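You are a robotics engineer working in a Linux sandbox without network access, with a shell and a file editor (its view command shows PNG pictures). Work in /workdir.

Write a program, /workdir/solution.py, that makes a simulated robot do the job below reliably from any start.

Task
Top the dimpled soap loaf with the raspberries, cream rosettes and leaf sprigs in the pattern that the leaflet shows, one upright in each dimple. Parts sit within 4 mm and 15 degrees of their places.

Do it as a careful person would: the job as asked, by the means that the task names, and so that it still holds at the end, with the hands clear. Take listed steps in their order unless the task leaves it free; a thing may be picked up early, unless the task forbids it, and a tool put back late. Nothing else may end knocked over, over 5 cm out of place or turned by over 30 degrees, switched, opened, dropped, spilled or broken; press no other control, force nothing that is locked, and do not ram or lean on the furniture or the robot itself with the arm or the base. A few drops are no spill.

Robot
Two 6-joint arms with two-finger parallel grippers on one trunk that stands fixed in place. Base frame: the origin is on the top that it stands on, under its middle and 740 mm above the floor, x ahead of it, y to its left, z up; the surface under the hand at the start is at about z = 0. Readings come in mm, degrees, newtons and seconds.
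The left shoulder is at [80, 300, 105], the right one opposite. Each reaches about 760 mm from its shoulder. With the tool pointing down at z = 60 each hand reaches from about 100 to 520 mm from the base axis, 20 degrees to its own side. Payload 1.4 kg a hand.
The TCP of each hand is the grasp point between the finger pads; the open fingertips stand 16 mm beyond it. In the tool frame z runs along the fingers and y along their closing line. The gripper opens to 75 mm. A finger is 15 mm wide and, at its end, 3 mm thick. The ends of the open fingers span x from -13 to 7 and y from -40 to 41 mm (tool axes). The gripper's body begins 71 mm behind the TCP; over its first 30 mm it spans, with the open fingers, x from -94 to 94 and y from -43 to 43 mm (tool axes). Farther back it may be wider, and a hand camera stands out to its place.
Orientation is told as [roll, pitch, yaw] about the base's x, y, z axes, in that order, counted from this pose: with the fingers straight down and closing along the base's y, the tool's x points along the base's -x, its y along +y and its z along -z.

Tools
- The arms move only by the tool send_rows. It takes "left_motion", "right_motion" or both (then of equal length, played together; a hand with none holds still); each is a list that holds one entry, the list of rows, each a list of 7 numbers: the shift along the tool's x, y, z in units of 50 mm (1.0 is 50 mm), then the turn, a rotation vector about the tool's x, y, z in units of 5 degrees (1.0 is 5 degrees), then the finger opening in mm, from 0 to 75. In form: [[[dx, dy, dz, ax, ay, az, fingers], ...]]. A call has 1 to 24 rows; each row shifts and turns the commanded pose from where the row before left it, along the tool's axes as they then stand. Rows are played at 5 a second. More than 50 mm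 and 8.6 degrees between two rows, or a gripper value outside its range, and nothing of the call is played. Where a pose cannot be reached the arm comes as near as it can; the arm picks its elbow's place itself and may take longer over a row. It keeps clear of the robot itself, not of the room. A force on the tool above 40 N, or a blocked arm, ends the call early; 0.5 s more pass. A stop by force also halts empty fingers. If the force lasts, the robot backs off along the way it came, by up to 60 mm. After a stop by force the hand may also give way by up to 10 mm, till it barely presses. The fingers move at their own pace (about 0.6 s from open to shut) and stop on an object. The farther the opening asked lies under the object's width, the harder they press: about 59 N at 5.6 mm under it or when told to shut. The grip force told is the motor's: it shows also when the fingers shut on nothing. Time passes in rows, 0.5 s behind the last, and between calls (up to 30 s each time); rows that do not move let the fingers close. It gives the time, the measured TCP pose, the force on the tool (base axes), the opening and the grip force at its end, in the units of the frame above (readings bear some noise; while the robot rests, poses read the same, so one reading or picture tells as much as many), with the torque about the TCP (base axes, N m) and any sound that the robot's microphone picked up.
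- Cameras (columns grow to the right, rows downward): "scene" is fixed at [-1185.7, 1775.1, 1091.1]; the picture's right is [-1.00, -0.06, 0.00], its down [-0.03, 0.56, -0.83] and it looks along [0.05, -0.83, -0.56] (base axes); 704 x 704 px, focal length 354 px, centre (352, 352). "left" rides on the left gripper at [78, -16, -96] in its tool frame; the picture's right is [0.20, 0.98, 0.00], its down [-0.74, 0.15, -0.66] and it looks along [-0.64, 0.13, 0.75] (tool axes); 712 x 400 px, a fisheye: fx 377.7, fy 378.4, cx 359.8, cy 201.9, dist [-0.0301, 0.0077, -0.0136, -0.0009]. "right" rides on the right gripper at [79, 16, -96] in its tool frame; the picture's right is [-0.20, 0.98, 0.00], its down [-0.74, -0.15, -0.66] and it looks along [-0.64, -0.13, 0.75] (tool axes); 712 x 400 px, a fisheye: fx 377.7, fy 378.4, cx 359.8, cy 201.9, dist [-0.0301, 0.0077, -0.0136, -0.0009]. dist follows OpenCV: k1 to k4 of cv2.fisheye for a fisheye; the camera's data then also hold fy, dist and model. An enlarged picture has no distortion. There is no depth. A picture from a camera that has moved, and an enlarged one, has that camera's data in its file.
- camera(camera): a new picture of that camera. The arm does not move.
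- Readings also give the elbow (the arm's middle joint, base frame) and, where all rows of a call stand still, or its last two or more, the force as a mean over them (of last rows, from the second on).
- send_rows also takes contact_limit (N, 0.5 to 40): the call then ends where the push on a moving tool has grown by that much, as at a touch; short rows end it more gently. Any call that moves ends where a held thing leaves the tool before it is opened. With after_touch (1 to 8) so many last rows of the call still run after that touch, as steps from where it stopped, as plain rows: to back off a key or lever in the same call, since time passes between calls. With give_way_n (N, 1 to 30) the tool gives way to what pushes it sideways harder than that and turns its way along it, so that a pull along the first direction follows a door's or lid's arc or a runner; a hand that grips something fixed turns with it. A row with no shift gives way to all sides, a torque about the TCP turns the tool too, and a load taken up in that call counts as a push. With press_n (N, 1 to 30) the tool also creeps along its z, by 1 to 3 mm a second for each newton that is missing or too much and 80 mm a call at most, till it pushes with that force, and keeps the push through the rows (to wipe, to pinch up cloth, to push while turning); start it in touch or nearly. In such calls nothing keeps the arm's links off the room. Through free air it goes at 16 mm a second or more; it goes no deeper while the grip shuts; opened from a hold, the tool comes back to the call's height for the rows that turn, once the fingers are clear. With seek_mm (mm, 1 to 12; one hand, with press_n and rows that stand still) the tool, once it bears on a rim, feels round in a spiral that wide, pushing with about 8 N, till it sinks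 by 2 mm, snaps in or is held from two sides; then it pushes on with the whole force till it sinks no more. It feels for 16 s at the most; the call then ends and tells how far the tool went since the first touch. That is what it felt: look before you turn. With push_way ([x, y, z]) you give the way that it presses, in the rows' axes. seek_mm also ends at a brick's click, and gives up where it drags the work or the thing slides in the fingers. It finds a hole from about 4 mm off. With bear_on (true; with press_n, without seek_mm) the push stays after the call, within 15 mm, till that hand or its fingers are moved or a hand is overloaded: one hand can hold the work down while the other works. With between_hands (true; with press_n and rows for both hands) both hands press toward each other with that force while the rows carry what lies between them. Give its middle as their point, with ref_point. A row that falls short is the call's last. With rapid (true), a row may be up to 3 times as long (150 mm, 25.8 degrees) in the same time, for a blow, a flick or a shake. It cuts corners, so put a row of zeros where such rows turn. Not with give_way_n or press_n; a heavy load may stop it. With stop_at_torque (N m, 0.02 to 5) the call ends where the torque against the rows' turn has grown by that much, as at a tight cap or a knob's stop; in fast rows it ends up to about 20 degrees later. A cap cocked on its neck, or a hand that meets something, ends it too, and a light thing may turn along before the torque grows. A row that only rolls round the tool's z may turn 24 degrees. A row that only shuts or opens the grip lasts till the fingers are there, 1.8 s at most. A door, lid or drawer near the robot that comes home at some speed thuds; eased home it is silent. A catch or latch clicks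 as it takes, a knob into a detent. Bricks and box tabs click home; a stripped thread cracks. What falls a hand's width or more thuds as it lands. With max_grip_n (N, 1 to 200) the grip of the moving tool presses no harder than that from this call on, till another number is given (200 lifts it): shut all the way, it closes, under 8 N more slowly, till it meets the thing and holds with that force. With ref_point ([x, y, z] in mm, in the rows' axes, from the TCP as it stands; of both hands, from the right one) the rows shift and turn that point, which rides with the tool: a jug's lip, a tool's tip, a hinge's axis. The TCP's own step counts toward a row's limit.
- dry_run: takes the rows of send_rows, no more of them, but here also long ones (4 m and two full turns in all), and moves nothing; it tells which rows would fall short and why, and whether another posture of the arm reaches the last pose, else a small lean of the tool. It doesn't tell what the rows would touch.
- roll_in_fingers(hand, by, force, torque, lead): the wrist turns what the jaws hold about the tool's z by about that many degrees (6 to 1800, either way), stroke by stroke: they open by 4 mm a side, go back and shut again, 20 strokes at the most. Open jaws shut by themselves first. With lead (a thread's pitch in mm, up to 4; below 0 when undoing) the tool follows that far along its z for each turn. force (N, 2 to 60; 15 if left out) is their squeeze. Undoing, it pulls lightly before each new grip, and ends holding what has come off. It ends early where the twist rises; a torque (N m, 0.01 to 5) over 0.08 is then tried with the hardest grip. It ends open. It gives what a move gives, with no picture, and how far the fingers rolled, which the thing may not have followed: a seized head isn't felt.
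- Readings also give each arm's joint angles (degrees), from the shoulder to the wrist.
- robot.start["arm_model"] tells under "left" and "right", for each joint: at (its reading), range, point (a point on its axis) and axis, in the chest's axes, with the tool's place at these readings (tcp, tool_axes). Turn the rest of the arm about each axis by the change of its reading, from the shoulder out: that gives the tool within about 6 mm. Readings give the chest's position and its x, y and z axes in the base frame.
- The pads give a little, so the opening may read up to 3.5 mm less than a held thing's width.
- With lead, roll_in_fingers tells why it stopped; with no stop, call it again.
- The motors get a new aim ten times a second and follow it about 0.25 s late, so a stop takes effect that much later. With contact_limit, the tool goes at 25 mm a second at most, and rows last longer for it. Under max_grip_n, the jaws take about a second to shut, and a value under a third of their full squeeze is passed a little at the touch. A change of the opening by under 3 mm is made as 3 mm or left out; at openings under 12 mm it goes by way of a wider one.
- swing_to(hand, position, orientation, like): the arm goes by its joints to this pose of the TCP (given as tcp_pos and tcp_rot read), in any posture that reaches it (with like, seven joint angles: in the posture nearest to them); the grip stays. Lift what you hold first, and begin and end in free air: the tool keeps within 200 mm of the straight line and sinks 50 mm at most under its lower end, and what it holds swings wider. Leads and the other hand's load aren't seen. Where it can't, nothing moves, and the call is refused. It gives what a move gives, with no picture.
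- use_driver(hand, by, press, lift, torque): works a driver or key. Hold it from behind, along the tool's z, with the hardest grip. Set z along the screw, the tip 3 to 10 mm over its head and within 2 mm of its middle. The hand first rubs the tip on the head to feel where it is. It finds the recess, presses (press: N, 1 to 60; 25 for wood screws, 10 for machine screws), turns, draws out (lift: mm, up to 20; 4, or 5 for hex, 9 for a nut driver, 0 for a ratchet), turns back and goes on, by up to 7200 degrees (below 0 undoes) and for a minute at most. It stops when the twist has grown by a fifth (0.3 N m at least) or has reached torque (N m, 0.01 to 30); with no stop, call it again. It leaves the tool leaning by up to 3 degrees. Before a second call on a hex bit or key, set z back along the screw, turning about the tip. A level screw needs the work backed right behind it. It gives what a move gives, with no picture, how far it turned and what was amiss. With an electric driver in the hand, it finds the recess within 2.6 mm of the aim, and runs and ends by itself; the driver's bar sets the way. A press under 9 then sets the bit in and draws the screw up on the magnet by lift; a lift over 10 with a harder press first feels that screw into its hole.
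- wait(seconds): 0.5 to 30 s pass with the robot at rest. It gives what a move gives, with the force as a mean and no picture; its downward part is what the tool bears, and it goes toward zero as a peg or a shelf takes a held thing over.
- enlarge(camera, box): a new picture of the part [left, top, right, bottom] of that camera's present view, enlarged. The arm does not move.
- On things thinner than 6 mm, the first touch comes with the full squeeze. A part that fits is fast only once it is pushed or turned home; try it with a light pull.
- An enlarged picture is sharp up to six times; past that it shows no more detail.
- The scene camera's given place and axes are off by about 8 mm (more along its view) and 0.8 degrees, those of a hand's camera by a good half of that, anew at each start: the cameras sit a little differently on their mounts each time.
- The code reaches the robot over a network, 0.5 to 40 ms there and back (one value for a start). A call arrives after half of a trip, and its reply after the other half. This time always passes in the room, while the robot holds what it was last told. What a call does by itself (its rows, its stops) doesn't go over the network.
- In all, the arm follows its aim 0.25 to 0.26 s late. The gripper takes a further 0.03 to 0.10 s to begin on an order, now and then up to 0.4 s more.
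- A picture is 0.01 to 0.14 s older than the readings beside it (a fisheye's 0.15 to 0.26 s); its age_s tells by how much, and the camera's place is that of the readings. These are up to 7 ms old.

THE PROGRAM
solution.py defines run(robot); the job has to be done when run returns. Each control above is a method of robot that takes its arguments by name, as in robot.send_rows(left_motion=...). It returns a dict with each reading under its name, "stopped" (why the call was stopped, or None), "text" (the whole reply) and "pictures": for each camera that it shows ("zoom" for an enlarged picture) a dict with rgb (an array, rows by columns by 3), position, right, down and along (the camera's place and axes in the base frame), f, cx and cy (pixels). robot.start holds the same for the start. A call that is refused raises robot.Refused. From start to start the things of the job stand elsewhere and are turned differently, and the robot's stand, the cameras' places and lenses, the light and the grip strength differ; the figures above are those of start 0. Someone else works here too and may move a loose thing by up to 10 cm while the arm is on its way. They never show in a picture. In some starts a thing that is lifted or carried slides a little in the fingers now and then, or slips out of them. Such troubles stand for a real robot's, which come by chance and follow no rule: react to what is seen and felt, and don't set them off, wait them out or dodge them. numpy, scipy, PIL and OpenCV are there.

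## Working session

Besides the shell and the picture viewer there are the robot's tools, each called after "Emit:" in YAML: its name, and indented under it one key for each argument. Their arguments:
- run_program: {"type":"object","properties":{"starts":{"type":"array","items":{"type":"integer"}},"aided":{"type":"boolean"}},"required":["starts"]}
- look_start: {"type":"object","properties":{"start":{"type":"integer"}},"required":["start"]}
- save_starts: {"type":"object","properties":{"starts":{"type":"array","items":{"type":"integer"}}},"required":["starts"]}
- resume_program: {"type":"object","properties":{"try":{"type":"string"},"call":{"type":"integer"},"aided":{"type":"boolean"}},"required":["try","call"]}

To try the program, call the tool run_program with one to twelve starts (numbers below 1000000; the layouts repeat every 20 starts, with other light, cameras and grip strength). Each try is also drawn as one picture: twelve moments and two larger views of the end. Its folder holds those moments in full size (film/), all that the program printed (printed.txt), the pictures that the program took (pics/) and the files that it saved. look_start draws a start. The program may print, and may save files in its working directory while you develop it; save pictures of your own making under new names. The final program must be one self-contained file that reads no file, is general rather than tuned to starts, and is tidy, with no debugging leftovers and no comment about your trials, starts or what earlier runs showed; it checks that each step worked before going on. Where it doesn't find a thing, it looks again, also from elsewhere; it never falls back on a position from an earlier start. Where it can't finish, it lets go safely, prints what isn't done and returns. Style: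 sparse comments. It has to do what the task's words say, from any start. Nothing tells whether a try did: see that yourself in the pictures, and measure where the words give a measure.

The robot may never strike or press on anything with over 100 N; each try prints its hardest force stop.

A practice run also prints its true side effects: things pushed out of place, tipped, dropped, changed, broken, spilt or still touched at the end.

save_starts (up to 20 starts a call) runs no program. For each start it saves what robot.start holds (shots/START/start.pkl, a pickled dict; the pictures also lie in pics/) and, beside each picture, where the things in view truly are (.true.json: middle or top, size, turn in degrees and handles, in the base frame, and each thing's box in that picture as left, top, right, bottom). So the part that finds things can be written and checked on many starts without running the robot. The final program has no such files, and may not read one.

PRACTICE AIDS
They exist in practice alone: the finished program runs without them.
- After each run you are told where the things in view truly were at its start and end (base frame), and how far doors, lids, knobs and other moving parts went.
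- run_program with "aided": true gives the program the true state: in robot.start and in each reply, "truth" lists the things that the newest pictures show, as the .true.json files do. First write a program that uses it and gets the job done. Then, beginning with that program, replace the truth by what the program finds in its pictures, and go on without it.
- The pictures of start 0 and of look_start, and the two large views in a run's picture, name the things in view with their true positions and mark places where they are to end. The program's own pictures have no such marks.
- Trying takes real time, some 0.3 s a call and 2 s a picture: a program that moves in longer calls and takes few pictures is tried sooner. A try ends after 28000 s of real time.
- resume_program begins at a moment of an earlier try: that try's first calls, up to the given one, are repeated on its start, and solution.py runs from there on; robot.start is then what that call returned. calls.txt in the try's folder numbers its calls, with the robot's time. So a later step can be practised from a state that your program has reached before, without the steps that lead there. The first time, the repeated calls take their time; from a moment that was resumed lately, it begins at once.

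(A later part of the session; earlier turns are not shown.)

```bash
cd /workdir/dev && cat p1_geom.py p2_camera.py
```

```text
"""Tops the soap loaf with raspberries, rosettes and leaf sprigs as the leaflet shows.

Lengths are in mm. A hand's pose is that of its tool axes at the middle of the fingertips.
"""
from collections import namedtuple
from functools import partial
from itertools import product

import cv2
import numpy as np
from scipy import ndimage
from scipy.optimize import least_squares
from scipy.spatial.transform import Rotation

DEG = np.pi / 180
UP = np.array([0.0, 0.0, 1.0])
DOWN = np.diag([-1.0, 1.0, -1.0, 1.0])


# ---------------------------------------------------------------- geometry

def pose(R=np.eye(3), p=(0, 0, 0)):
    T = np.eye(4)
    T[:3, :3], T[:3, 3] = R, p
    return T


def shift(x, y, z):
    return pose(p=(x, y, z))


def turn(axis, angle):
    """Rotations about x, y or z (0, 1, 2), one for each angle."""
    T = np.zeros(np.shape(angle) + (4, 4)) + np.eye(4)
    i, j = (axis + 1) % 3, (axis + 2) % 3
    T[..., i, i] = T[..., j, j] = np.cos(angle)
    T[..., j, i] = np.sin(angle)
    T[..., i, j] = -np.sin(angle)
    return T


def twist(x):
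    return pose(cv2.Rodrigues(np.array(x[3:], float))[0], x[:3])


def untwist(T):
    return np.concatenate([T[..., :3, 3], Rotation.from_matrix(T[..., :3, :3]).as_rotvec()], -1)


inv = np.linalg.inv


def apply(T, X):
    return np.asarray(X, float) @ T[:3, :3].T + T[:3, 3]


def norm(v):
    return np.linalg.norm(v, axis=-1)


def unit(v):
    return v / (norm(v)[..., None] + 1e-12)


def flat(xy_yaw):
    T = turn(2, np.asarray(xy_yaw)[..., 2])
    T[..., :2, 3] = np.asarray(xy_yaw)[..., :2]
    return T


def stand_of(T):
    return np.r_[T[:2, 3], np.arctan2(T[1, 0], T[0, 0])]


def grasp_pose(p, yaw, tilt):
    """Fingertips at p, heading yaw, the fingers pointing forward of straight down by tilt."""
    T = turn(2, yaw) @ turn(1, -np.asarray(tilt)) @ DOWN
    T[..., :3, 3] = p
    return T


def raised(T, dz):
    return shift(0, 0, dz) @ T


def circle(n):
    a = np.arange(n) * 2 * np.pi / n
    return np.c_[np.cos(a), np.sin(a), np.zeros(n)]


def grid(xs, ys, zs):
    return np.stack(np.meshgrid(xs, ys, zs, indexing="ij"), -1).reshape(-1, 3).astype(float)


TIP = shift(0, 0, 16)


class Chain:
    """Closed-form kinematics: base yaw, three pitch joints, wrist swing, tool roll."""

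    def __init__(self, start, side):
        model = start["arm_model"][side]
        joints = [0, 1, 3, 4, 5, 6]
        chest = pose(np.transpose(start["chest axes"]), start["chest position"])
        P = apply(chest, np.array(model["point"])[joints])
        tool = chest @ pose(np.transpose(model["tool_axes"]), model["tcp"])
        self.base = np.r_[P[0, :2], 0]
        self.shoulder = np.array([norm(P[1, :2] - P[0, :2]), 0, P[1, 2]])
        self.upper, self.fore = norm(P[2] - P[1]), norm(P[3] - P[2])
        self.link = ((P[4] - P[3]) @ tool[:3, 2]) * UP
        self.tool = apply(inv(tool @ TIP), P[3] + self.link[2] * tool[:3, 2]) * (-1, 0, -1)
        here = self.ik(tool @ TIP)
        self.limits = here[:, None] + (np.array(model["range"]) - np.array(model["at"])[:, None])[joints] * DEG
        self.limits[[0, 4, 5]] = np.outer((140, 88, 118), (-DEG, DEG))

    def frames(self, q):
        """The frame after each joint, and last the fingertips."""
        q = np.asarray(q)
        steps = [(self.base, 2), (self.shoulder, 1), (self.upper * UP, 1), (self.fore * UP, 1),
                 (self.link, 0), (0 * UP, 2)]
        T, out = np.eye(4), []
        for j, (offset, axis) in enumerate(steps):
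            T = T @ pose(p=offset) @ turn(axis, q[..., j])
            out.append(T)
        return np.stack(out + [T @ pose(p=self.tool)], -3)

    def fk(self, q):
        return self.frames(q)[..., 6, :, :]

    def ik(self, T):
        """Joint angles, nan where the pose is too far."""
        w = T[..., :3, 3] - T[..., :3, :3] @ self.tool - self.base
        yaw = np.arctan2(w[..., 1], w[..., 0])
        M = turn(2, -yaw) @ T
        pitch = np.arctan2(M[..., 0, 2], M[..., 2, 2]) % (2 * np.pi)
        link = turn(1, pitch)[..., :3, :3] @ self.link
        x = norm(w[..., :2]) - link[..., 0] - self.shoulder[0]
        z = w[..., 2] - link[..., 2] - self.shoulder[2]
        c = (x * x + z * z - self.upper ** 2 - self.fore ** 2) / (2 * self.upper * self.fore)
        elbow = np.arccos(np.where(np.abs(c) <= 1, c, np.nan))
        lean = np.arctan2(x, z) - np.arctan2(self.fore * np.sin(elbow), self.upper + self.fore * np.cos(elbow))
        return np.stack([yaw, lean, elbow, pitch - lean - elbow, -np.arcsin(np.clip(M[..., 1, 2], -1, 1)),
                         np.arctan2(M[..., 1, 0], M[..., 1, 1])], -1)

    def gravity(self, q):
        """Rough torque of the links' weight on each joint (N m)."""
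        F = self.frames(q)
        P = F[:, :3, 3]
        centres = np.r_[(P[1:4] + P[2:5]) / 2, [P[5], (P[5] + P[6]) / 2]]
        torque = np.zeros(6)
        for j, axis in zip(range(1, 5), (1, 1, 1, 0)):
            arms = np.cross(F[j, :3, axis], centres[j - 1:] - P[j])[:, 2]
            torque[j] = -9.81e-3 * arms @ np.array([1.5, 1.0, 0.45, 0.4, 0.7])[j - 1:]
        return torque

    def slack(self, q):
        """The least distance from a joint's stop or a singular posture, in degrees."""
        low = self.limits[:, 0] + np.array([0, 30, 14, 0, 10, 0]) * DEG
        high = self.limits[:, 1] - np.array([0, 10, 25, 0, 10, 0]) * DEG
        return np.nan_to_num(np.minimum(q - low, high - q).min(-1), nan=-1.0) / DEG


# ---------------------------------------------------------------- cameras

# Cross sections of a finger: z, then x from, x to and y of its inner face and of its outer face.
FINGER = np.array([[0, -5.7, 5.9, 0, -3, 6.35, 2.76],
                   [-26.7, -28, 6.6, 0.5, -7, 6.2, 7.55],
                   [-68, -66.3, 7.8, 3.6, -14, 6.7, 24.4],
                   [-91, -84, 8, 0, -40, 8, 30]])


def finger_corners(opening, heights=FINGER[:, 0]):
    """Both fingers' corners, indexed by finger, height, corner."""
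    S = np.transpose([np.interp(-np.asarray(heights), -FINGER[:, 0], column) for column in FINGER.T])
    V = S[:, [[1, 3, 0], [2, 3, 0], [5, 6, 0], [4, 6, 0]]] + (0, opening / 2, 0)
    return np.stack([V, V * (1, -1, 1)])


class Camera:
    """A hand's fisheye: its lens, its place on the hand and its colour cast."""

    def __init__(self, data, hand_pose):
        self.focal = np.array([data["f"], data["fy"]])
        self.centre = np.array([data["cx"], data["cy"]]) - 0.5
        self.lens = np.r_[data["dist"][::-1], 1]
        self.shape = data["rgb"].shape[:2]
        axes = Rotation.from_matrix(np.c_[data["right"], data["down"], data["along"]])
        self.mount = inv(hand_pose) @ pose(axes.as_matrix(), data["position"])
        self.cast = np.zeros(3, np.float32)

    def project(self, X):
        r = norm(X[..., :2]) + 1e-9
        angle = np.arctan2(r, X[..., 2])
        reach = np.where(angle < 1.25, angle * np.polyval(self.lens, angle ** 2), angle)
        return self.centre + self.focal * X[..., :2] * (reach / r)[..., None]

    def rays(self, uv):
        xy = (np.asarray(uv, float) - self.centre) / self.focal
        angle = r = norm(xy)[..., None] + 1e-9
        for _ in range(8):
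            angle = np.minimum(r / np.polyval(self.lens, angle ** 2), 1.25)
        return np.concatenate([xy / r * np.sin(angle), np.cos(angle)], -1)

    def paint(self, mask, X):
        """Fills the outline of the convex body with corners X (camera axes)."""
        if len(X) < 9:
            X = np.concatenate([X * (1 - t) + X[:, None] * t for t in (0.12, 0.25, 0.37, 0.5)]).reshape(-1, 3)
        X = X[unit(X)[:, 2] > 0.2]
        if len(X):
            cv2.fillConvexPoly(mask, cv2.convexHull(np.round(self.project(X)).astype(np.int32)), 1)

    def blind(self, opening):
        """The pixels that show only the hand itself or lie at the picture's border."""
        mask = cv2.circle(np.ones(self.shape, np.uint8), tuple(self.centre.astype(int)), 396, 0, -1)
        bodies = [V[k:k + 2].reshape(-1, 3) for V in finger_corners(opening) for k in range(3)]
        for V in bodies + [grid((-45, 12), (-50, 50), (-76, -96))]:
            self.paint(mask, apply(inv(self.mount), V))
        mask[[0, -1]] = mask[:, [0, -1]] = 1
        return mask


def sample(image, uv):
    flat_uv = np.float32(uv).reshape(-1, uv.shape[-2], 2)
    values = cv2.remap(image, flat_uv, None, cv2.INTER_LINEAR, borderMode=cv2.BORDER_CONSTANT)
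    return values.reshape(uv.shape[:-1] + image.shape[2:])
```

```bash
cd /workdir/dev && cat p3_track.py p4_calib.py
```

```text
# Weights on log red, green and blue.
RED, YELLOW, PINK = np.float32([[1, -1, 0], [0, 1, -1], [1, -1.35, 0.35]])
LIGHT = np.float32([1, 1, 1]) / 3


class Picture:
    def __init__(self, camera, rgb, opening, hand_pose):
        self.camera, self.opening = camera, opening
        self.tone = np.log(cv2.GaussianBlur(np.float32(rgb), (0, 0), 0.7) + 6) - camera.cast
        self.blind = camera.blind(opening)
        self.put(hand_pose)

    def put(self, hand_pose):
        self.hand, self.eye = hand_pose, hand_pose @ self.camera.mount
        self.view = inv(self.eye)

    def project(self, X):
        return self.camera.project(apply(self.view, X))

    def hit(self, uv, z):
        """Where the pixels' rays meet the height z."""
        rays = self.camera.rays(uv) @ self.eye[:3, :3].T
        return self.eye[:3, 3] + rays * (self.eye[2, 3] - z) / np.maximum(-rays[..., 2:], 1e-3)

    def free(self, bodies=()):
        """Each pixel's distance from what the hand and these convex bodies hide."""
        mask = self.blind.copy()
        for X in bodies:
            self.camera.paint(mask, apply(self.view, X))
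        return cv2.distanceTransform(1 - mask, cv2.DIST_L2, 3)


# ---------------------------------------------------------------- fitting outlines to pictures

Outline = namedtuple("Outline", "points along inward mix blur group")


class Fit(namedtuple("Fit", "T information group found")):
    def share(self, which=Ellipsis, least=25):
        """How much of the visible outline was met, counting it as no fewer than so many points."""
        return self.found[which].sum() / max(least, len(self.found[which]))


def find_edges(picture, free, T, outline, window):
    """Looks across each visible outline point for the step of its colour mix."""
    uv = picture.project(apply(T, outline.points))
    along = unit(picture.project(apply(T, outline.points + outline.along)) - uv)
    normal = along[:, ::-1] * (1, -1)
    scale = ((picture.project(apply(T, outline.points + outline.inward)) - uv) * normal).sum(1)
    normal, scale = normal * np.sign(scale)[:, None], np.abs(scale)
    seen = np.flatnonzero((sample(free, uv) > 4) & (scale > 0.35) & (scale < 30))
    if len(seen) == 0:
        return seen, uv[seen], normal[seen], scale[seen], scale[seen]
    uv, along, normal = uv[seen], along[seen], normal[seen]
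    reach = np.clip(window * scale[seen], 1.5, 45)[:, None]
    step = 0.5 * max(1, window / 3)
    offsets = step * np.arange(-int(reach.max() / step) - 8, int(reach.max() / step) + 9)
    lines = uv[:, None] + offsets[:, None] * normal[:, None]
    tones = sum(sample(picture.tone, lines + k * along[:, None]) for k in (-1.5, 0, 1.5)) / 3
    slope = ndimage.gaussian_filter1d((tones @ outline.mix[seen, :, None])[..., 0], 2, order=1) * 5
    peak = (slope >= np.roll(slope, 1, 1)) & (slope >= np.roll(slope, -1, 1))
    merit = slope * np.exp(-0.5 * (offsets / reach) ** 2) * (peak & (np.abs(offsets) <= reach) & (sample(free, lines) > 3))
    rows, best = np.arange(len(seen)), np.clip(merit.argmax(1), 1, len(offsets) - 2)
    a, b, c = (slope[rows, best + k] for k in (-1, 0, 1))
    at = offsets[best] + step * np.clip(0.5 * (a - c) / (a - 2 * b + c - 1e-9), -1, 1)
    at -= outline.blur[seen]
    weight = np.clip(b, 0, 1) * (merit[rows, best] > 0.15)
    return seen, uv + at[:, None] * normal, normal, weight, reach[:, 0]


def fit_outline(views, start, pivot, spread, windows):
    """Moves a model from its starting pose till its outline lies on the edges in the pictures.

    views: (picture, free, outline_for(pose, window)); spread: the expected error about the pivot's axes.
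    """
    x, prior = np.zeros(6), np.diag(1 / np.square(spread))
    rest = inv(pivot) @ start

    def misses(x):
        T = pivot @ twist(x) @ rest
        return np.concatenate([((p.project(apply(T, X)) - uv) * n).sum(1) for p, X, uv, n in edges])

    for window in windows:
        T, edges, extras = pivot @ twist(x) @ rest, [], []
        for picture, free, outline_for in views:
            outline = outline_for(T, window)
            seen, uv, normal, weight, reach = find_edges(picture, free, T, outline, window)
            edges.append((picture, outline.points[seen], uv, normal))
            extras.append((weight, np.maximum(reach / 3, 0.8), outline.group[seen]))
        weight, tolerance, group = map(np.concatenate, zip(*extras))
        for _ in range(3):
            r = misses(x)
            J = np.transpose([(misses(x + d) - r) / 1e-4 for d in np.eye(6) * 1e-4])
            WJ = J.T * weight / (1 + (r / tolerance) ** 2) ** 2 / tolerance ** 2 / 2
            x = x - np.linalg.solve(WJ @ J + prior, WJ @ r + prior @ x)
    found = (np.abs(misses(x)) < 1.8 * tolerance) & (weight > 0.25)
    return Fit(pivot @ twist(x) @ rest, WJ @ J, group, found)


def silhouette(V, eye, spacing):
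    """Points, tangents and inward ways along the outline of the convex body with corners V."""
    ahead = unit(V.mean(0) - eye)
    across = unit(np.cross(ahead, (0.3, 0.9, 0.1)))
    xy = (V - eye) @ np.c_[across, np.cross(ahead, across)] / ((V - eye) @ ahead)[:, None]
    ring = V[cv2.convexHull(np.float32(xy * 100), returnPoints=False)[:, 0]]
    ring = np.r_[ring, ring[:1]]
    run = np.r_[0, np.cumsum(norm(np.diff(ring, axis=0)))]
    at = np.arange(spacing / 2, run[-1], spacing)
    points = np.transpose([np.interp(at, run, column) for column in ring.T])
    along = unit(np.diff(ring, axis=0))[np.searchsorted(run, at) - 1]
    return points, along, unit(np.cross(points - eye, along))


def finger_outline(picture, T, window):
    pieces, eye = [], (inv(T) @ picture.eye)[:3, 3]
    for V in finger_corners(picture.opening):
        for k, spacing in enumerate((1.2, 4)):
            points, along, inward = silhouette(V[k:k + 2].reshape(-1, 3), eye, spacing)
            keep = (np.abs(along[:, 2]) > 0.1) | (points[:, 2] > -1)
            pieces.append((points[keep], along[keep], inward[keep]))
    points, along, inward = map(np.concatenate, zip(*pieces))
    return Outline(points, along, inward, np.tile(-3 * LIGHT, (len(points), 1)), np.full(len(points), 0.7), np.zeros(len(points), int))


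def fit_fingers(pictures):
    """Where the fingers truly stand in the frame that the camera's given place refers to."""
    views = []
    for picture in pictures:
        picture.put(np.eye(4))
        free = np.pad(np.full(np.subtract(picture.camera.shape, 12), 9, np.float32), 6)
        views.append((picture, free, partial(finger_outline, picture)))
    spread = np.r_[5, 4, 7, [0.2 * DEG] * 3]
    return fit_outline(views, np.eye(4), pictures[0].eye, spread, (11, 8, 6, 4, 2.5, 1.5, 1, 0.7))


# ---------------------------------------------------------------- the loaf and the trays

SOAP_Z, RIM_Z, DIMPLE_DEPTH = 77.0, 81.7, 4.0
DIMPLE_EDGE = circle(24) * 13.1 - 1.4 * UP
INNER, OUTER = np.array([157.2, 45.1]), np.array([166.0, 54.4])
DIMPLES = np.array([(42 * (i - (n - 1) / 2), y, SOAP_Z) for y, n in ((27, 6), (0, 7), (-27, 6)) for i in range(n)])
STARS = grid((-145, 145), (-33, 33), [SOAP_Z])
TRAY_Z, TRAY_RIM_Z = 4.0, 10.0
ENDS, SIDES, HOLLOWS = 0, 1, 2


def rectangle(half, eye, heights, mix, blurs, sense=1):
    """Outline points round a rectangle; heights and blurs are those of its far and its near edges."""
    for axis, sign in product((0, 1), (-1, 1)):
        near, way, along = int(sign * eye[axis] > half[axis]), sign * np.eye(3)[axis], np.eye(3)[1 - axis]
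        for t in np.linspace(7 - half[1 - axis], half[1 - axis] - 7, int(half[1 - axis] / 2.6)):
            yield way * half[axis] + t * along + heights[near] * UP, along, -sense * way, mix, blurs[near], axis


def guess_rectangles(picture, free, likeness, half, z):
    """Likely stands of a rectangle at height z whose pixels have a likeness of 1, amid others of -1."""
    cell = 4
    xs, ys = np.arange(-100, 760, cell), np.arange(-600, 600, cell)
    uv = picture.project(grid(xs, ys, [z])).reshape(len(xs), len(ys), 2)
    plan = np.float32(np.clip(sample(likeness, uv), -1, 1) * (sample(free, uv) > 3))
    offsets = np.arange(-50, 51) * cell
    best, best_yaw = np.full(plan.shape, -1.0), np.zeros(plan.shape)
    for yaw in np.arange(0, 180, 3) * DEG:
        out = (np.abs(apply(turn(2, -yaw), grid(offsets, offsets, [0]))[:, :2]) - half).max(1)
        kernel = np.float32(out < -3) - 0.7 * ((out > 3) & (out < 24))
        score = cv2.filter2D(plan, -1, kernel.reshape(101, 101) / np.sum(out < -3), borderType=cv2.BORDER_CONSTANT)
        best_yaw[score > best] = yaw
        best = np.maximum(best, score)
    peaks = np.argwhere((best == ndimage.maximum_filter(best, 31)) & (best > 0.35))
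    return [flat((xs[i], ys[j], best_yaw[i, j])) for i, j in sorted(peaks, key=lambda p: -best[tuple(p)])[:3]]


class Landmark:
    """A thing of known outline that stands on the table; T is its pose, once it has been found."""

    T, stand, lost = None, None, True

    def fit(self, picture, free, guess, known):
        """The outline fitted near a guess that is rough or known, or None if the thing isn't there."""
        windows = (6, 4, 3, 2.5, 2) if known else (14, 10, 8, 6, 4, 3, 2.5, 2)
        spread = np.repeat((3, 0.012) if known else (20, 0.06), 3)
        fit = fit_outline([(picture, free, partial(self.outline, picture))], guess, picture.hand, spread, windows)
        level = fit.T[2, 2] > np.cos(10 * DEG) and abs(fit.T[2, 3]) < 45
        return fit if level and self.matches(fit, known) else None

    def body(self):
        return apply(self.T, grid(*np.outer(self.half + 1, (-1, 1)), (0, self.top)))

    def under(self, X):
        return self.T is not None and np.all(np.abs(apply(inv(self.T), X)[:2]) < self.half)

    def nearest_turn(self, guess):
        """Of the poses that look like the guess, the one that is turned least from the last known."""
        if self.T is None:
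            return guess
        step = np.pi / 2 if self.half[0] == self.half[1] else np.pi
        return guess @ turn(2, step * np.round((stand_of(self.T) - stand_of(guess))[2] / step))


class Loaf(Landmark):
    half, top = OUTER, RIM_Z

    def outline(self, picture, T, window):
        eye = (inv(T) @ picture.eye)[:3, 3]
        pieces = [*rectangle(INNER, eye, (SOAP_Z, RIM_Z), 3 * (YELLOW - PINK), (0.85, 0.85), -1),
                  *rectangle(OUTER, eye, (RIM_Z, 0), 3 * YELLOW, (0.55, 1.0))]
        if window < 7:
            mix = 12 * PINK if window > 2.5 else 6 * PINK - (0, 6, 0)
            for (i, centre), (edge, way) in product(enumerate(DIMPLES), zip(DIMPLE_EDGE, circle(24))):
                pieces.append((centre + edge, way[[1, 0, 2]] * (1, -1, 1), -way, mix, 0.55, HOLLOWS + i))
        return Outline(*map(np.array, zip(*pieces)))

    def matches(self, fit, known):
        hollows = fit.group >= HOLLOWS
        if known:
            return fit.share(~hollows, 50) > 0.6 and (hollows.sum() < 40 or fit.share(hollows) > 0.45)
        framed = fit.share(fit.group == ENDS, 22) > 0.55 and fit.share(fit.group == SIDES) > 0.65
        return framed and (fit.share(hollows, 60) > 0.55 or fit.share(~hollows, 200) > 0.85)

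    def guesses(self, picture, free):
        pink = picture.tone @ PINK
        return guess_rectangles(picture, free, np.minimum(pink - 0.15, 0.75 - pink) * 15, INNER, SOAP_Z)


class Tray(Landmark):
    top = TRAY_RIM_Z

    def __init__(self, half, colour):
        self.half, self.colour = np.array(half, float), np.float32(colour)

    def outline(self, picture, T, window):
        pieces = rectangle(self.half, (inv(T) @ picture.eye)[:3, 3], (TRAY_RIM_Z - 0.15, 4.3), -5 * YELLOW, (0.25, 0.25))
        return Outline(*map(np.array, zip(*pieces)))

    def matches(self, fit, known):
        least = (12, 45) if known else (45, 100)
        return min(fit.share(fit.group == ENDS, least[0]), fit.share(fit.group == SIDES, least[0]), fit.share(least=least[1])) > 0.7

    def guesses(self, picture, free):
        unlike = norm(picture.tone @ np.c_[RED, YELLOW] - self.colour)
        return guess_rectangles(picture, free, (0.1 - unlike) * 25, self.half, TRAY_RIM_Z)


# ---------------------------------------------------------------- where the hands truly are

# Rows: joint offsets, sag per N m, backlash, and what is left at the fingertips.
USUAL_ERRORS = np.array([[0, 0, 0, 0, 0, 0], [0, 0.08, 0.15, 0.5, 0.5, 0], [-0.15, 0, 0, 0, -0.1, -0.07], [0] * 6]) * DEG
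ERROR_SPREAD = np.array([[1, 1, 1, 2, 1.5, 3.5], [0.01, 0.05, 0.1, 0.3, 0.5, 0.01], [0.08, 0.05, 0.05, 0.05, 0.08, 0.08],
                         [0.3 / DEG] * 3 + [0.5] * 3]) * DEG
SLOP = np.r_[[0.4] * 3, [0.2 * DEG] * 3]

Sighting = namedtuple("Sighting", "hand q torque play stand seen_from weight")


class Calibration:
    """The arms' errors and the landmarks' stands (x, y, yaw) that best explain all sightings."""

    def __init__(self, hands):
        self.hands, self.landmarks = hands, set()
        self.sightings, self.stands, self.misfit = [], np.zeros((0, 3)), 0

    def solve(self, sightings, stands):
        hands = self.hands
        split = len(hands) * USUAL_ERRORS.size
        groups = [[np.array(column) for column in zip(*(s[1:] for s in sightings if s.hand is hand))] for hand in hands]

        def unpack(x):
            return USUAL_ERRORS + x[:split].reshape(-1, 4, 6) * ERROR_SPREAD, x[split:].reshape(-1, 3)

        def misses(x):
            errors, stands = unpack(x)
            out = [x[:split]]
            for hand, e, group in zip(hands, errors, groups):
                if group:
                    q, torque, play, stand, seen_from, weight = group
                    T = hand.chain.fk(q + e[0] + e[1] * torque + e[2] * play) @ twist(e[3])
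                    out.append((weight @ untwist(inv(flat(stands[stand]) @ seen_from) @ T)[..., None]).ravel())
            return np.concatenate(out)

        x = np.r_[np.ravel([(hand.errors - USUAL_ERRORS) / ERROR_SPREAD for hand in hands]), np.ravel(stands)]
        for _ in range(2):
            r = misses(x)
            J = np.transpose([(misses(x + d) - r) / 1e-5 for d in np.eye(len(x)) * 1e-5])
            x = x - np.linalg.solve(J.T @ J + 1e-6 * np.eye(len(x)), J.T @ r)
        return *unpack(x), np.sum(misses(x) ** 2)

    def add(self, hand, picture, landmark, T, information, new=False):
        """Takes in a sighting at the landmark's last stand or at a new one, unless it doesn't agree.

        The hand's pose and the picture's are then set by this sighting.
        """
        stands = np.r_[self.stands, [stand_of(T)]] if new else self.stands
        stand = len(self.stands) if new else landmark.stand
        scatter = 4 * inv(information + np.diag(np.repeat((30.0, 0.1), 3) ** -2)) + np.diag(SLOP ** 2)
        sighting = Sighting(hand, hand.q, hand.chain.gravity(hand.q), hand.play, stand,
                            inv(T) @ picture.hand, np.linalg.cholesky(inv(scatter)).T)
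        errors, stands, misfit = self.solve(self.sightings + [sighting], stands)
        if misfit > self.misfit + 90:
            return False
        self.sightings.append(sighting)
        self.stands, self.misfit, landmark.stand, landmark.lost = stands, misfit, stand, False
        self.landmarks.add(landmark)
        for known in self.landmarks:
            known.T = flat(stands[known.stand])
        for h, e in zip(self.hands, errors):
            h.errors, h.tip = e, twist(e[3])
        gap = untwist(inv(hand.pose) @ landmark.T @ sighting.seen_from)
        doubt = np.diag(np.repeat((2.0, 0.01), 3) ** -2)
        hand.tip = hand.tip @ twist(np.linalg.solve(information + doubt, information @ gap))
        hand.sightings += 1
        picture.put(hand.pose)
        return True


def white_balance(picture):
    """The camera's colour cast, told from the table."""
    red, yellow = picture.tone @ RED, picture.tone @ YELLOW
    table = (np.abs(red - 0.13) < 0.15) & (np.abs(yellow - 0.3) < 0.18) & (picture.tone[..., 1] > 4.3) & (picture.blind == 0)
    if table.sum() < 5000:
        return 0
    return np.float32([np.median(red[table]) - 0.12, 0, 0.26 - np.median(yellow[table])])
```

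```bash
cd /workdir/dev && cat p5_parts.py p6_hand.py
```

```text
# ---------------------------------------------------------------- the toppings

RASPBERRY, ROSETTE, LEAF = range(3)
NAMES = "raspberry", "cream rosette", "leaf sprig"
# Radius against height, and how far a part's outline strays from that at its foot and at its top.
PROFILES = (np.array([[8.8, 0], [9.8, 1.2], [10.4, 7], [9.4, 12], [6.2, 16.2], [2.5, 18.8]]),
            np.array([[6.6, 0], [9.8, 1.7], [10.1, 4.6], [7, 17.5], [2, 20]]),
            np.array([[8.5, 0], [9.6, 2.1], [9.8, 14], [8.8, 22], [7.2, 24.3]]))
RAGGEDNESS = (0.9, 0.7), (0.9, 1.4), (0.55, 1.9)
SHAPES = [np.concatenate([circle(20) * r + z * UP for r, z in profile]) for profile in PROFILES]
HEIGHTS = 20, 21.5, 26


def kind_of(tone):
    red, yellow = tone @ RED, tone @ YELLOW
    if 0.55 < red < 1.15 and yellow < 0.35:
        return RASPBERRY
    if -0.22 < red < 0.15 and yellow - red > 0.29:
        return LEAF
    if -0.1 < red < 0.2 and yellow - red / 2 > 0.08 and yellow - red < 0.29:
        return ROSETTE
    return None


def core_tone(picture, free, T):
    """The colour in the middle of a part, if that is in sight."""
    uv = picture.project(apply(T, grid((-4, 0, 4), (-4, 0, 4), (5, 9, 13))))
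    seen = sample(free, uv) > 1
    return np.median(sample(picture.tone, uv)[seen], 0) if seen.sum() > 8 else None


def kind_at(picture, free, T):
    tone = core_tone(picture, free, T)
    return None if tone is None else kind_of(tone)


STANDING = (4, 4, 0.01, 1e-4, 1e-4, 1e-4)


def fit_part(picture, free, kind, guess, spread=STANDING, windows=(5, 4, 3, 2.5, 2.5)):
    """A part's outline fitted near a guess, or None if no part of that kind is there."""
    tone = core_tone(picture, free, guess)
    if tone is None or kind_of(tone) != kind:
        return None
    basis = np.array([RED, YELLOW, 0.25 * LIGHT])

    def outline_for(T, window):
        points, along, inward = silhouette(SHAPES[kind], (inv(T) @ picture.eye)[:3, 3], 1.2)
        behind = sample(picture.tone, picture.project(apply(T, points - (window + 1) * inward)))
        contrast = (tone - behind) @ basis.T
        mix = 2 * contrast / np.maximum(norm(contrast), 0.2)[:, None] ** 2 @ basis
        stray = np.interp(-inward[:, 2:], (-0.3, 0.3), RAGGEDNESS[kind]) ** (2.5 / window)
        return Outline(points, along, inward * stray, mix, np.zeros(len(points)), np.zeros(len(points), int))

    return fit_outline([(picture, free, outline_for)], guess, guess @ shift(0, 0, 9), np.array(spread), windows)


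def spot_parts(picture, free, floor):
    """Where small things of a part's colour stand out from what they lie on."""
    cell = 1.5
    xs, ys = (np.arange(c - 420, c + 420, cell) for c in picture.eye[:2, 3])
    X = grid(xs, ys, [floor + 10]).reshape(len(xs), len(ys), 3)
    uv = picture.project(X)
    seen = (sample(free, uv) > 1) & (unit(picture.eye[:3, 3] - X)[..., 2] > 0.5)
    plan = sample(picture.tone, uv) @ np.array([RED, YELLOW, 0.3 * LIGHT]).T
    plan = np.uint8(np.clip(plan * 110 + (80, 80, -80), 0, 255))
    odd = np.float32(np.minimum(norm(np.float32(plan) - cv2.medianBlur(plan, 31)) / 22, 1) * seen)
    r = norm(grid(np.arange(-14, 15), np.arange(-14, 15), [0])).reshape(29, 29) * cell
    disc, ring = r < 9, (r > 15) & (r < 21)
    score = cv2.filter2D(odd, -1, disc / disc.sum() - ring / ring.sum())
    for i, j in np.argwhere((score == ndimage.maximum_filter(score, 13)) & (score > 0.4)):
        T = shift(xs[i], ys[j], floor)
        kind = kind_at(picture, free, T)
        if kind is not None:
            yield kind, T


# ---------------------------------------------------------------- the leaflet

CARD_SCALE, CARD_SLOPE = 1.19, 63 * DEG
CARD_FIELD = turn(0, CARD_SLOPE) @ shift(0, 175, 0)
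CARD = np.array([(x, y, z) for x in (-210, 210) for y, z in ((0, 0), (135, 265), (193, 0))], float)


def symbol(tone, field):
    if tone @ RED > 0.6:
        return RASPBERRY
    if tone @ RED < -0.25:
        return LEAF
    if abs(tone @ PINK) < 0.12 and (tone - field)[1] > 0.05:
        return ROSETTE
    return None


def read_leaflet(picture):
    """The card's stand and the kind shown for each dimple; if it is only partly seen, a point on it."""
    free = picture.free()
    pink = cv2.morphologyEx(np.uint8((picture.tone @ PINK > 0.13) & (picture.tone @ YELLOW < 0.3) & (free > 1)), cv2.MORPH_OPEN, np.ones((3, 3)))
    green = (picture.tone @ RED < -0.4) & (picture.tone @ YELLOW > 0.2)
    glimpse = None
    for contour in cv2.findContours(pink, cv2.RETR_EXTERNAL, cv2.CHAIN_APPROX_NONE)[0]:
        inside = cv2.fillConvexPoly(np.zeros_like(pink), cv2.convexHull(contour), 1) > 0
        if inside.sum() < 1500 or green[inside].mean() < 0.015:
            continue
        rays = picture.camera.rays(contour[:, 0])
        facing = pose(Rotation.align_vectors([rays.mean(0)], [UP])[0].as_matrix())
        rays = apply(inv(facing), rays)
        glimpse = apply(picture.eye @ facing, UP * min(500, 378 * np.sqrt(30000 / inside.sum())))
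        hull = cv2.convexHull(np.float32(rays[:, :2] / rays[:, 2:] * 1000))
        corners = cv2.approxPolyDP(hull, 0.02 * cv2.arcLength(hull, True), True)[:, 0] / 1000
        if len(corners) != 4:
            continue
        field = np.array([(-1, 1, 0), (1, 1, 0), (1, -1, 0), (-1, -1, 0)]) * np.r_[INNER, 0] * CARD_SCALE
        for k in range(4):
            ordered = np.roll(np.float64(corners), k, 0)
            _, rotation, place = cv2.solvePnP(field, ordered, np.eye(3), None, flags=cv2.SOLVEPNP_SQPNP)
            T = picture.eye @ facing @ twist(np.r_[place.ravel(), rotation.ravel()])
            if abs(np.arcsin(T[2, 1]) - CARD_SLOPE) > 15 * DEG or abs(T[2, 3] - CARD_FIELD[2, 3]) > 40:
                continue
            spots = picture.project(apply(T, (DIMPLES[:, None] * (1, 1, 0) + 3.5 * circle(8)) * CARD_SCALE))
            tones = np.median(sample(picture.tone, spots), 1)
            pattern = [symbol(tone, np.median(picture.tone[inside], 0)) for tone in tones]
            if None not in pattern and sample(free, spots).min() > 0:
                def misses(x):
                    X = apply(inv(picture.eye @ facing) @ flat(x) @ CARD_FIELD, field)
                    return (X[:, :2] / X[:, 2:] - ordered).ravel()

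                stand = flat(least_squares(misses, stand_of(T @ inv(CARD_FIELD))).x)
                return stand, pattern, T[:3, 3]
    return None, None, glimpse


# ---------------------------------------------------------------- moving a hand

FRICTION = np.array([0.15, 0.25, 0.25, 0.2, 0.22, 0.15]) * DEG
GRIP_N = 4


class Mishap(Exception):
    """A step did not go as planned; the job looks again and goes on."""


def eased(length):
    """Fractions of a way that is so many full rows long, with a soft start and a softer end."""
    n = 2
    while True:
        k = np.arange(n)
        speed = np.minimum(np.minimum((k + 1) / 2.5, ((n - k) / 4) ** 1.7), 1)
        if speed.sum() >= length:
            return np.cumsum(speed) / speed.sum()
        n += 1


class Hand:
    def __init__(self, robot, side, pair):
        self.robot, self.side, self.pair = robot, side, pair
        self.sign = 1 if side == "left" else -1
        self.chain = Chain(robot.start, side)
        self.errors, self.tip, self.sightings = USUAL_ERRORS, np.eye(4), 0
        self.play, self.bias = np.zeros(6), np.zeros(6)
        self.read(robot.start)
        self.command, self.opening = self.q, min(self.width, 75)
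        self.camera = Camera(robot.start["pictures"][side], self.chain.fk(self.q))
        self.ready, self.held = False, None

    def read(self, reply):
        R = Rotation.from_euler("xyz", reply[self.side + "_tcp_rot"], degrees=True).as_matrix()
        self.q = self.chain.ik(pose(R, reply[self.side + "_tcp_pos"]) @ DOWN @ TIP)
        self.width = reply[self.side + "_grip_width"]

    def offset(self, q, play=0):
        """True joint angles less their readings."""
        return self.errors[0] + self.errors[1] * self.chain.gravity(q) + self.errors[2] * play

    @property
    def angles(self):
        return self.q + self.offset(self.q, self.play)

    @property
    def pose(self):
        return self.chain.fk(self.angles) @ self.tip

    def angles_for(self, T):
        return self.chain.ik(T @ inv(self.tip))

    def slack(self, angles):
        return self.chain.slack(angles - self.offset(self.q))

    def send(self, path, **options):
        """Plays commanded joint angles, a row for each."""
        poses = self.chain.fk(np.r_[[self.command], path]) @ inv(TIP)
        steps = untwist(inv(poses[:-1]) @ poses[1:]) / np.repeat([50, 5 * DEG], 3)
        rows = np.c_[steps, np.full(len(steps), self.opening)].tolist()
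        for i in range(0, len(rows), 24):
            before = self.q
            try:
                reply = self.robot.send_rows(**{self.side + "_motion": [rows[i:i + 24]]}, **options)
            except self.robot.Refused as refusal:
                raise Mishap(f"a move of the {self.side} hand was refused: {refusal}")
            for hand in self.pair:
                hand.read(reply)
            self.play = np.clip(self.play + (self.q - before) / (0.15 * DEG), -1, 1)
            self.command = path[min(i + 24, len(rows)) - 1]
            if reply["stopped"]:
                for hand in self.pair:
                    hand.command = hand.q
                raise Mishap(f"the {self.side} hand was stopped: {reply['stopped']}")

    def move(self, *goals, pace=40, learn=0.3):
        """Goes to true joint angles by the joints, or to a true pose in a straight line.

        The command leads each joint by its friction and by what it has lately fallen short.
        """
        path, command, angles, play, sure = [], self.command, self.angles, self.play, np.zeros(6)
        for goal in goals:
            there = self.angles_for(goal) if goal.ndim == 2 else goal
            if not self.slack(there) > -3:
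                raise Mishap(f"a pose is out of the {self.side} arm's reach")
            step, angles = there - angles, there
            way = np.sign(step) * (np.abs(step) > 0.06 * DEG)
            play = np.where(way, way, play)
            sure = np.where(np.abs(step) > 0.6 * DEG, way, sure)
            target = there - self.offset(there - self.offset(there), play)
            start, command = command, target + FRICTION * way - self.bias
            fine = np.linspace(start, command, 41)
            if goal.ndim == 2:
                poses = self.chain.fk(fine)
                poses[:, :3, 3] = np.linspace(poses[0, :3, 3], poses[-1, :3, 3], 41)
                fine = np.where(np.isnan(self.chain.ik(poses)), fine, self.chain.ik(poses))
            poses = self.chain.fk(fine) @ inv(TIP)
            steps = untwist(inv(poses[:-1]) @ poses[1:])
            size = np.maximum.reduce([norm(steps[:, :3]), norm(steps[:, 3:]) * 310, np.abs(np.diff(fine, axis=0)).max(1) * 280])
            run = np.r_[0, np.cumsum(size + 1e-9)]
            path += list(np.transpose([np.interp(eased(run[-1] / pace) * run[-1], run, column) for column in fine.T]))
        self.send(np.array(path))
        self.play = np.where(sure, sure, self.play)
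        lack = target - self.q
        if norm(self.chain.fk(target)[:3, 3] - self.chain.fk(self.q)[:3, 3]) > 14 or np.abs(lack).max() > 4 * DEG:
            raise Mishap(f"the {self.side} arm fell short")
        self.bias -= learn * np.clip(lack, -0.5 * DEG, 0.5 * DEG)

    def reach(self, T, across, height=1.5, tries=4):
        """Goes straight to a pose, and again till it is within these distances of it."""
        for _ in range(tries):
            self.move(T, pace=15, learn=0.4)
            miss = (self.pose - T)[:3, 3]
            if norm(miss[:2]) < across and abs(miss[2]) < height:
                return

    def grip(self, opening):
        self.opening = float(opening)
        self.send(np.tile(self.command, (5, 1)), max_grip_n=GRIP_N)

    def look(self):
        rgb = self.robot.camera(camera=self.side)["pictures"][self.side]["rgb"]
        return Picture(self.camera, rgb, self.width, self.pose)

    def balls(self, angles):
        """Spheres round the hand and the arm: centres and radii. The hand's come first."""
        F = self.chain.frames(angles)
        hand = np.array([(x, y, -99, 28) for x in (-74, -42, -10) for y in (-24, 24)]
                        + [(86, -16 * self.sign, -119, 26), (40, -8 * self.sign, -130, 16), (-44, 0, -135, 42)])
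        P, T = F[..., :3, 3], F[..., 6, :, :] @ self.tip
        centres = [hand[:, :3] @ np.swapaxes(T[..., :3, :3], -1, -2) + T[..., None, :3, 3],
                   P[..., 4:5, :] + 45 * F[..., 3:4, :3, 0], P[..., 4:5, :]]
        centres += [P[..., j:j + 1, :] + np.linspace(0, 0.8, 5)[:, None] * (P[..., j - 1:j, :] - P[..., j:j + 1, :]) for j in (3, 2)]
        return np.concatenate(centres + [P[..., 1:2, :]], -2), np.r_[hand[:, 3], 46, 42, [44] * 10, 55]


# ---------------------------------------------------------------- what stands on the table

class Part:
    def __init__(self, kind, T):
        self.kind, self.T = kind, T

    @property
    def middle(self):
        return apply(self.T, 10 * UP)

    @property
    def on_loaf(self):
        return self.T[2, 3] > 60

    def body(self):
        return apply(self.T, (SHAPES[self.kind] - 9 * UP) * 1.12 + 9 * UP)


def box_gap(X, half, top):
    out = np.concatenate([np.abs(X[..., :2]) - half, X[..., 2:] - top], -1)
    return norm(np.maximum(out, 0)) + np.minimum(out.max(-1), 0)


class Scene:
    def __init__(self, hands):
        self.hands = hands
        self.loaf, self.card = Loaf(), Landmark()
        self.trays = [Tray((85, 85), (0.01, 0.03)), Tray((85, 105), (-0.16, -0.08))]
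        self.pattern, self.topped, self.loose = None, set(), []

    def seat(self, dimple):
        return self.loaf.T @ shift(*DIMPLES[dimple] - DIMPLE_DEPTH * UP)

    def parts(self):
        return self.loose + [Part(self.pattern[i], self.seat(i)) for i in self.topped]

    def floor(self, X):
        return TRAY_Z if any(tray.under(X) for tray in self.trays) else 0.0

    def fixed_gap(self, X, sink=0):
        """Distance from the robot's feet and mast, the mould, the leaflet and the wall behind it.

        The table and the soap count as lower by sink.
        """
        gaps = [X[..., 2] - TRAY_Z + sink, norm(X[..., :2]) - 50]
        gaps += [box_gap(X - hand.chain.base, half, top) for hand in self.hands for half, top in (((42, 105), 25), ((45, 45), 80))]
        if self.loaf.lost:
            gaps.append(X[..., 2] - 110)
        else:
            L = apply(inv(self.loaf.T), X)
            cavity = (INNER - np.abs(L[..., :2])).min(-1)
            gaps += [box_gap(L, OUTER, SOAP_Z - sink), np.maximum(box_gap(L, OUTER, RIM_Z), cavity)]
            gaps.append(np.maximum(norm(np.abs(L[..., :2]) - STARS[3, :2]) - 10, L[..., 2] - 88))
        if self.card.lost:
            gaps += [365 - X[..., 0], np.maximum(480 - np.abs(X[..., :2]) @ (0.72, 0.69), 250 - X[..., 2])]
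        else:
            C = apply(inv(self.card.T), X)
            face = C[..., 2] * np.cos(CARD_SLOPE) - C[..., 1] * np.sin(CARD_SLOPE)
            gaps.append(np.maximum(box_gap(C - (0, 95, 0), (215, 100), 265), face) - 10)
            gaps += [200 - C[..., 1], np.maximum(130 - C[..., 1], 285 - C[..., 2])]
        return np.minimum.reduce(gaps)

    def part_gap(self, X, skip=None):
        gap = np.full(X.shape[:-1], 99.0)
        low, high = X.reshape(-1, 3).min(0) - 40, X.reshape(-1, 3).max(0) + 40
        for part in self.parts():
            if np.all((low < part.middle) & (part.middle < high)) and (skip is None or norm(part.middle - skip) > 12):
                d = X - part.middle
                size = 10.5 if part.T[2, 2] > 0.9 else 14
                gap = np.minimum(gap, np.maximum(norm(d[..., :2]) - size, d[..., 2] + 10 - HEIGHTS[part.kind]))
        return gap

    def gap(self, hand, angles, opening=None, skip=None, fine=False):
        """The least room round the arm in each posture."""
        angles = np.nan_to_num(angles)
        centres, radii = hand.balls(angles)
        heights = -np.r_[np.arange(0, 33, 4), 45, 68, 91] if fine else FINGER[:, 0]
        points = finger_corners(hand.opening if opening is None else opening, heights).reshape(-1, 3)
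        if hand.held is not None and not fine:
            points = np.r_[points, apply(hand.held.T, SHAPES[hand.held.kind][::5])]
        T = hand.chain.fk(angles) @ hand.tip
        X = np.concatenate([points @ np.swapaxes(T[..., :3, :3], -1, -2) + T[..., None, :3, 3], centres[..., :-4, :]], -2)
        r = np.r_[np.zeros(len(points)), radii[:-4]]
        gaps = [(np.minimum(self.fixed_gap(X, 4 * fine), self.part_gap(X, skip)) - r).min(-1)]
        other, = (h for h in self.hands if h is not hand)
        mine = np.concatenate([centres, T[..., None, :3, 3] - 30 * T[..., None, :3, 2]], -2), np.r_[radii, 45]
        theirs = np.r_[other.balls(other.angles)[0], apply(other.pose, [-30 * UP])], mine[1]
        own = (centres[..., :9, :], radii[:9]), (centres[..., -5:, :], radii[-5:] - 10)
        for (A, a), (B, b) in [own] if fine else [own, (mine, theirs)]:
            gaps.append((norm(A[..., None, :] - B[..., None, :, :]) - a[:, None] - b).min((-1, -2)))
        return np.minimum.reduce(gaps)

    def robot_bodies(self, hand):
        """Convex bodies round the robot and round what the hand holds, but not round that hand."""
        out = [grid((-45, 45), (-45, 45), (0, 60))] + [h.chain.base + grid((-42, 42), (-105, 105), (0, 25)) for h in self.hands]
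        cube = grid((-0.8, 0.8), (-0.8, 0.8), (-0.8, 0.8))
        for h in self.hands:
            centres, radii = h.balls(h.angles)
            out += [c + r * cube for c, r in list(zip(centres, radii))[-6 if h is hand else 0:]]
        if hand.held is not None:
            out.append(Part(hand.held.kind, hand.pose @ hand.held.T).body())
        return out

    def tall_bodies(self):
        """Convex bodies round the leaflet, the loaf and the parts on it."""
        out = [] if self.card.lost else [apply(self.card.T, CARD)]
        return out if self.loaf.lost else out + [self.loaf.body()] + [part.body() for part in self.parts() if part.on_loaf]
```

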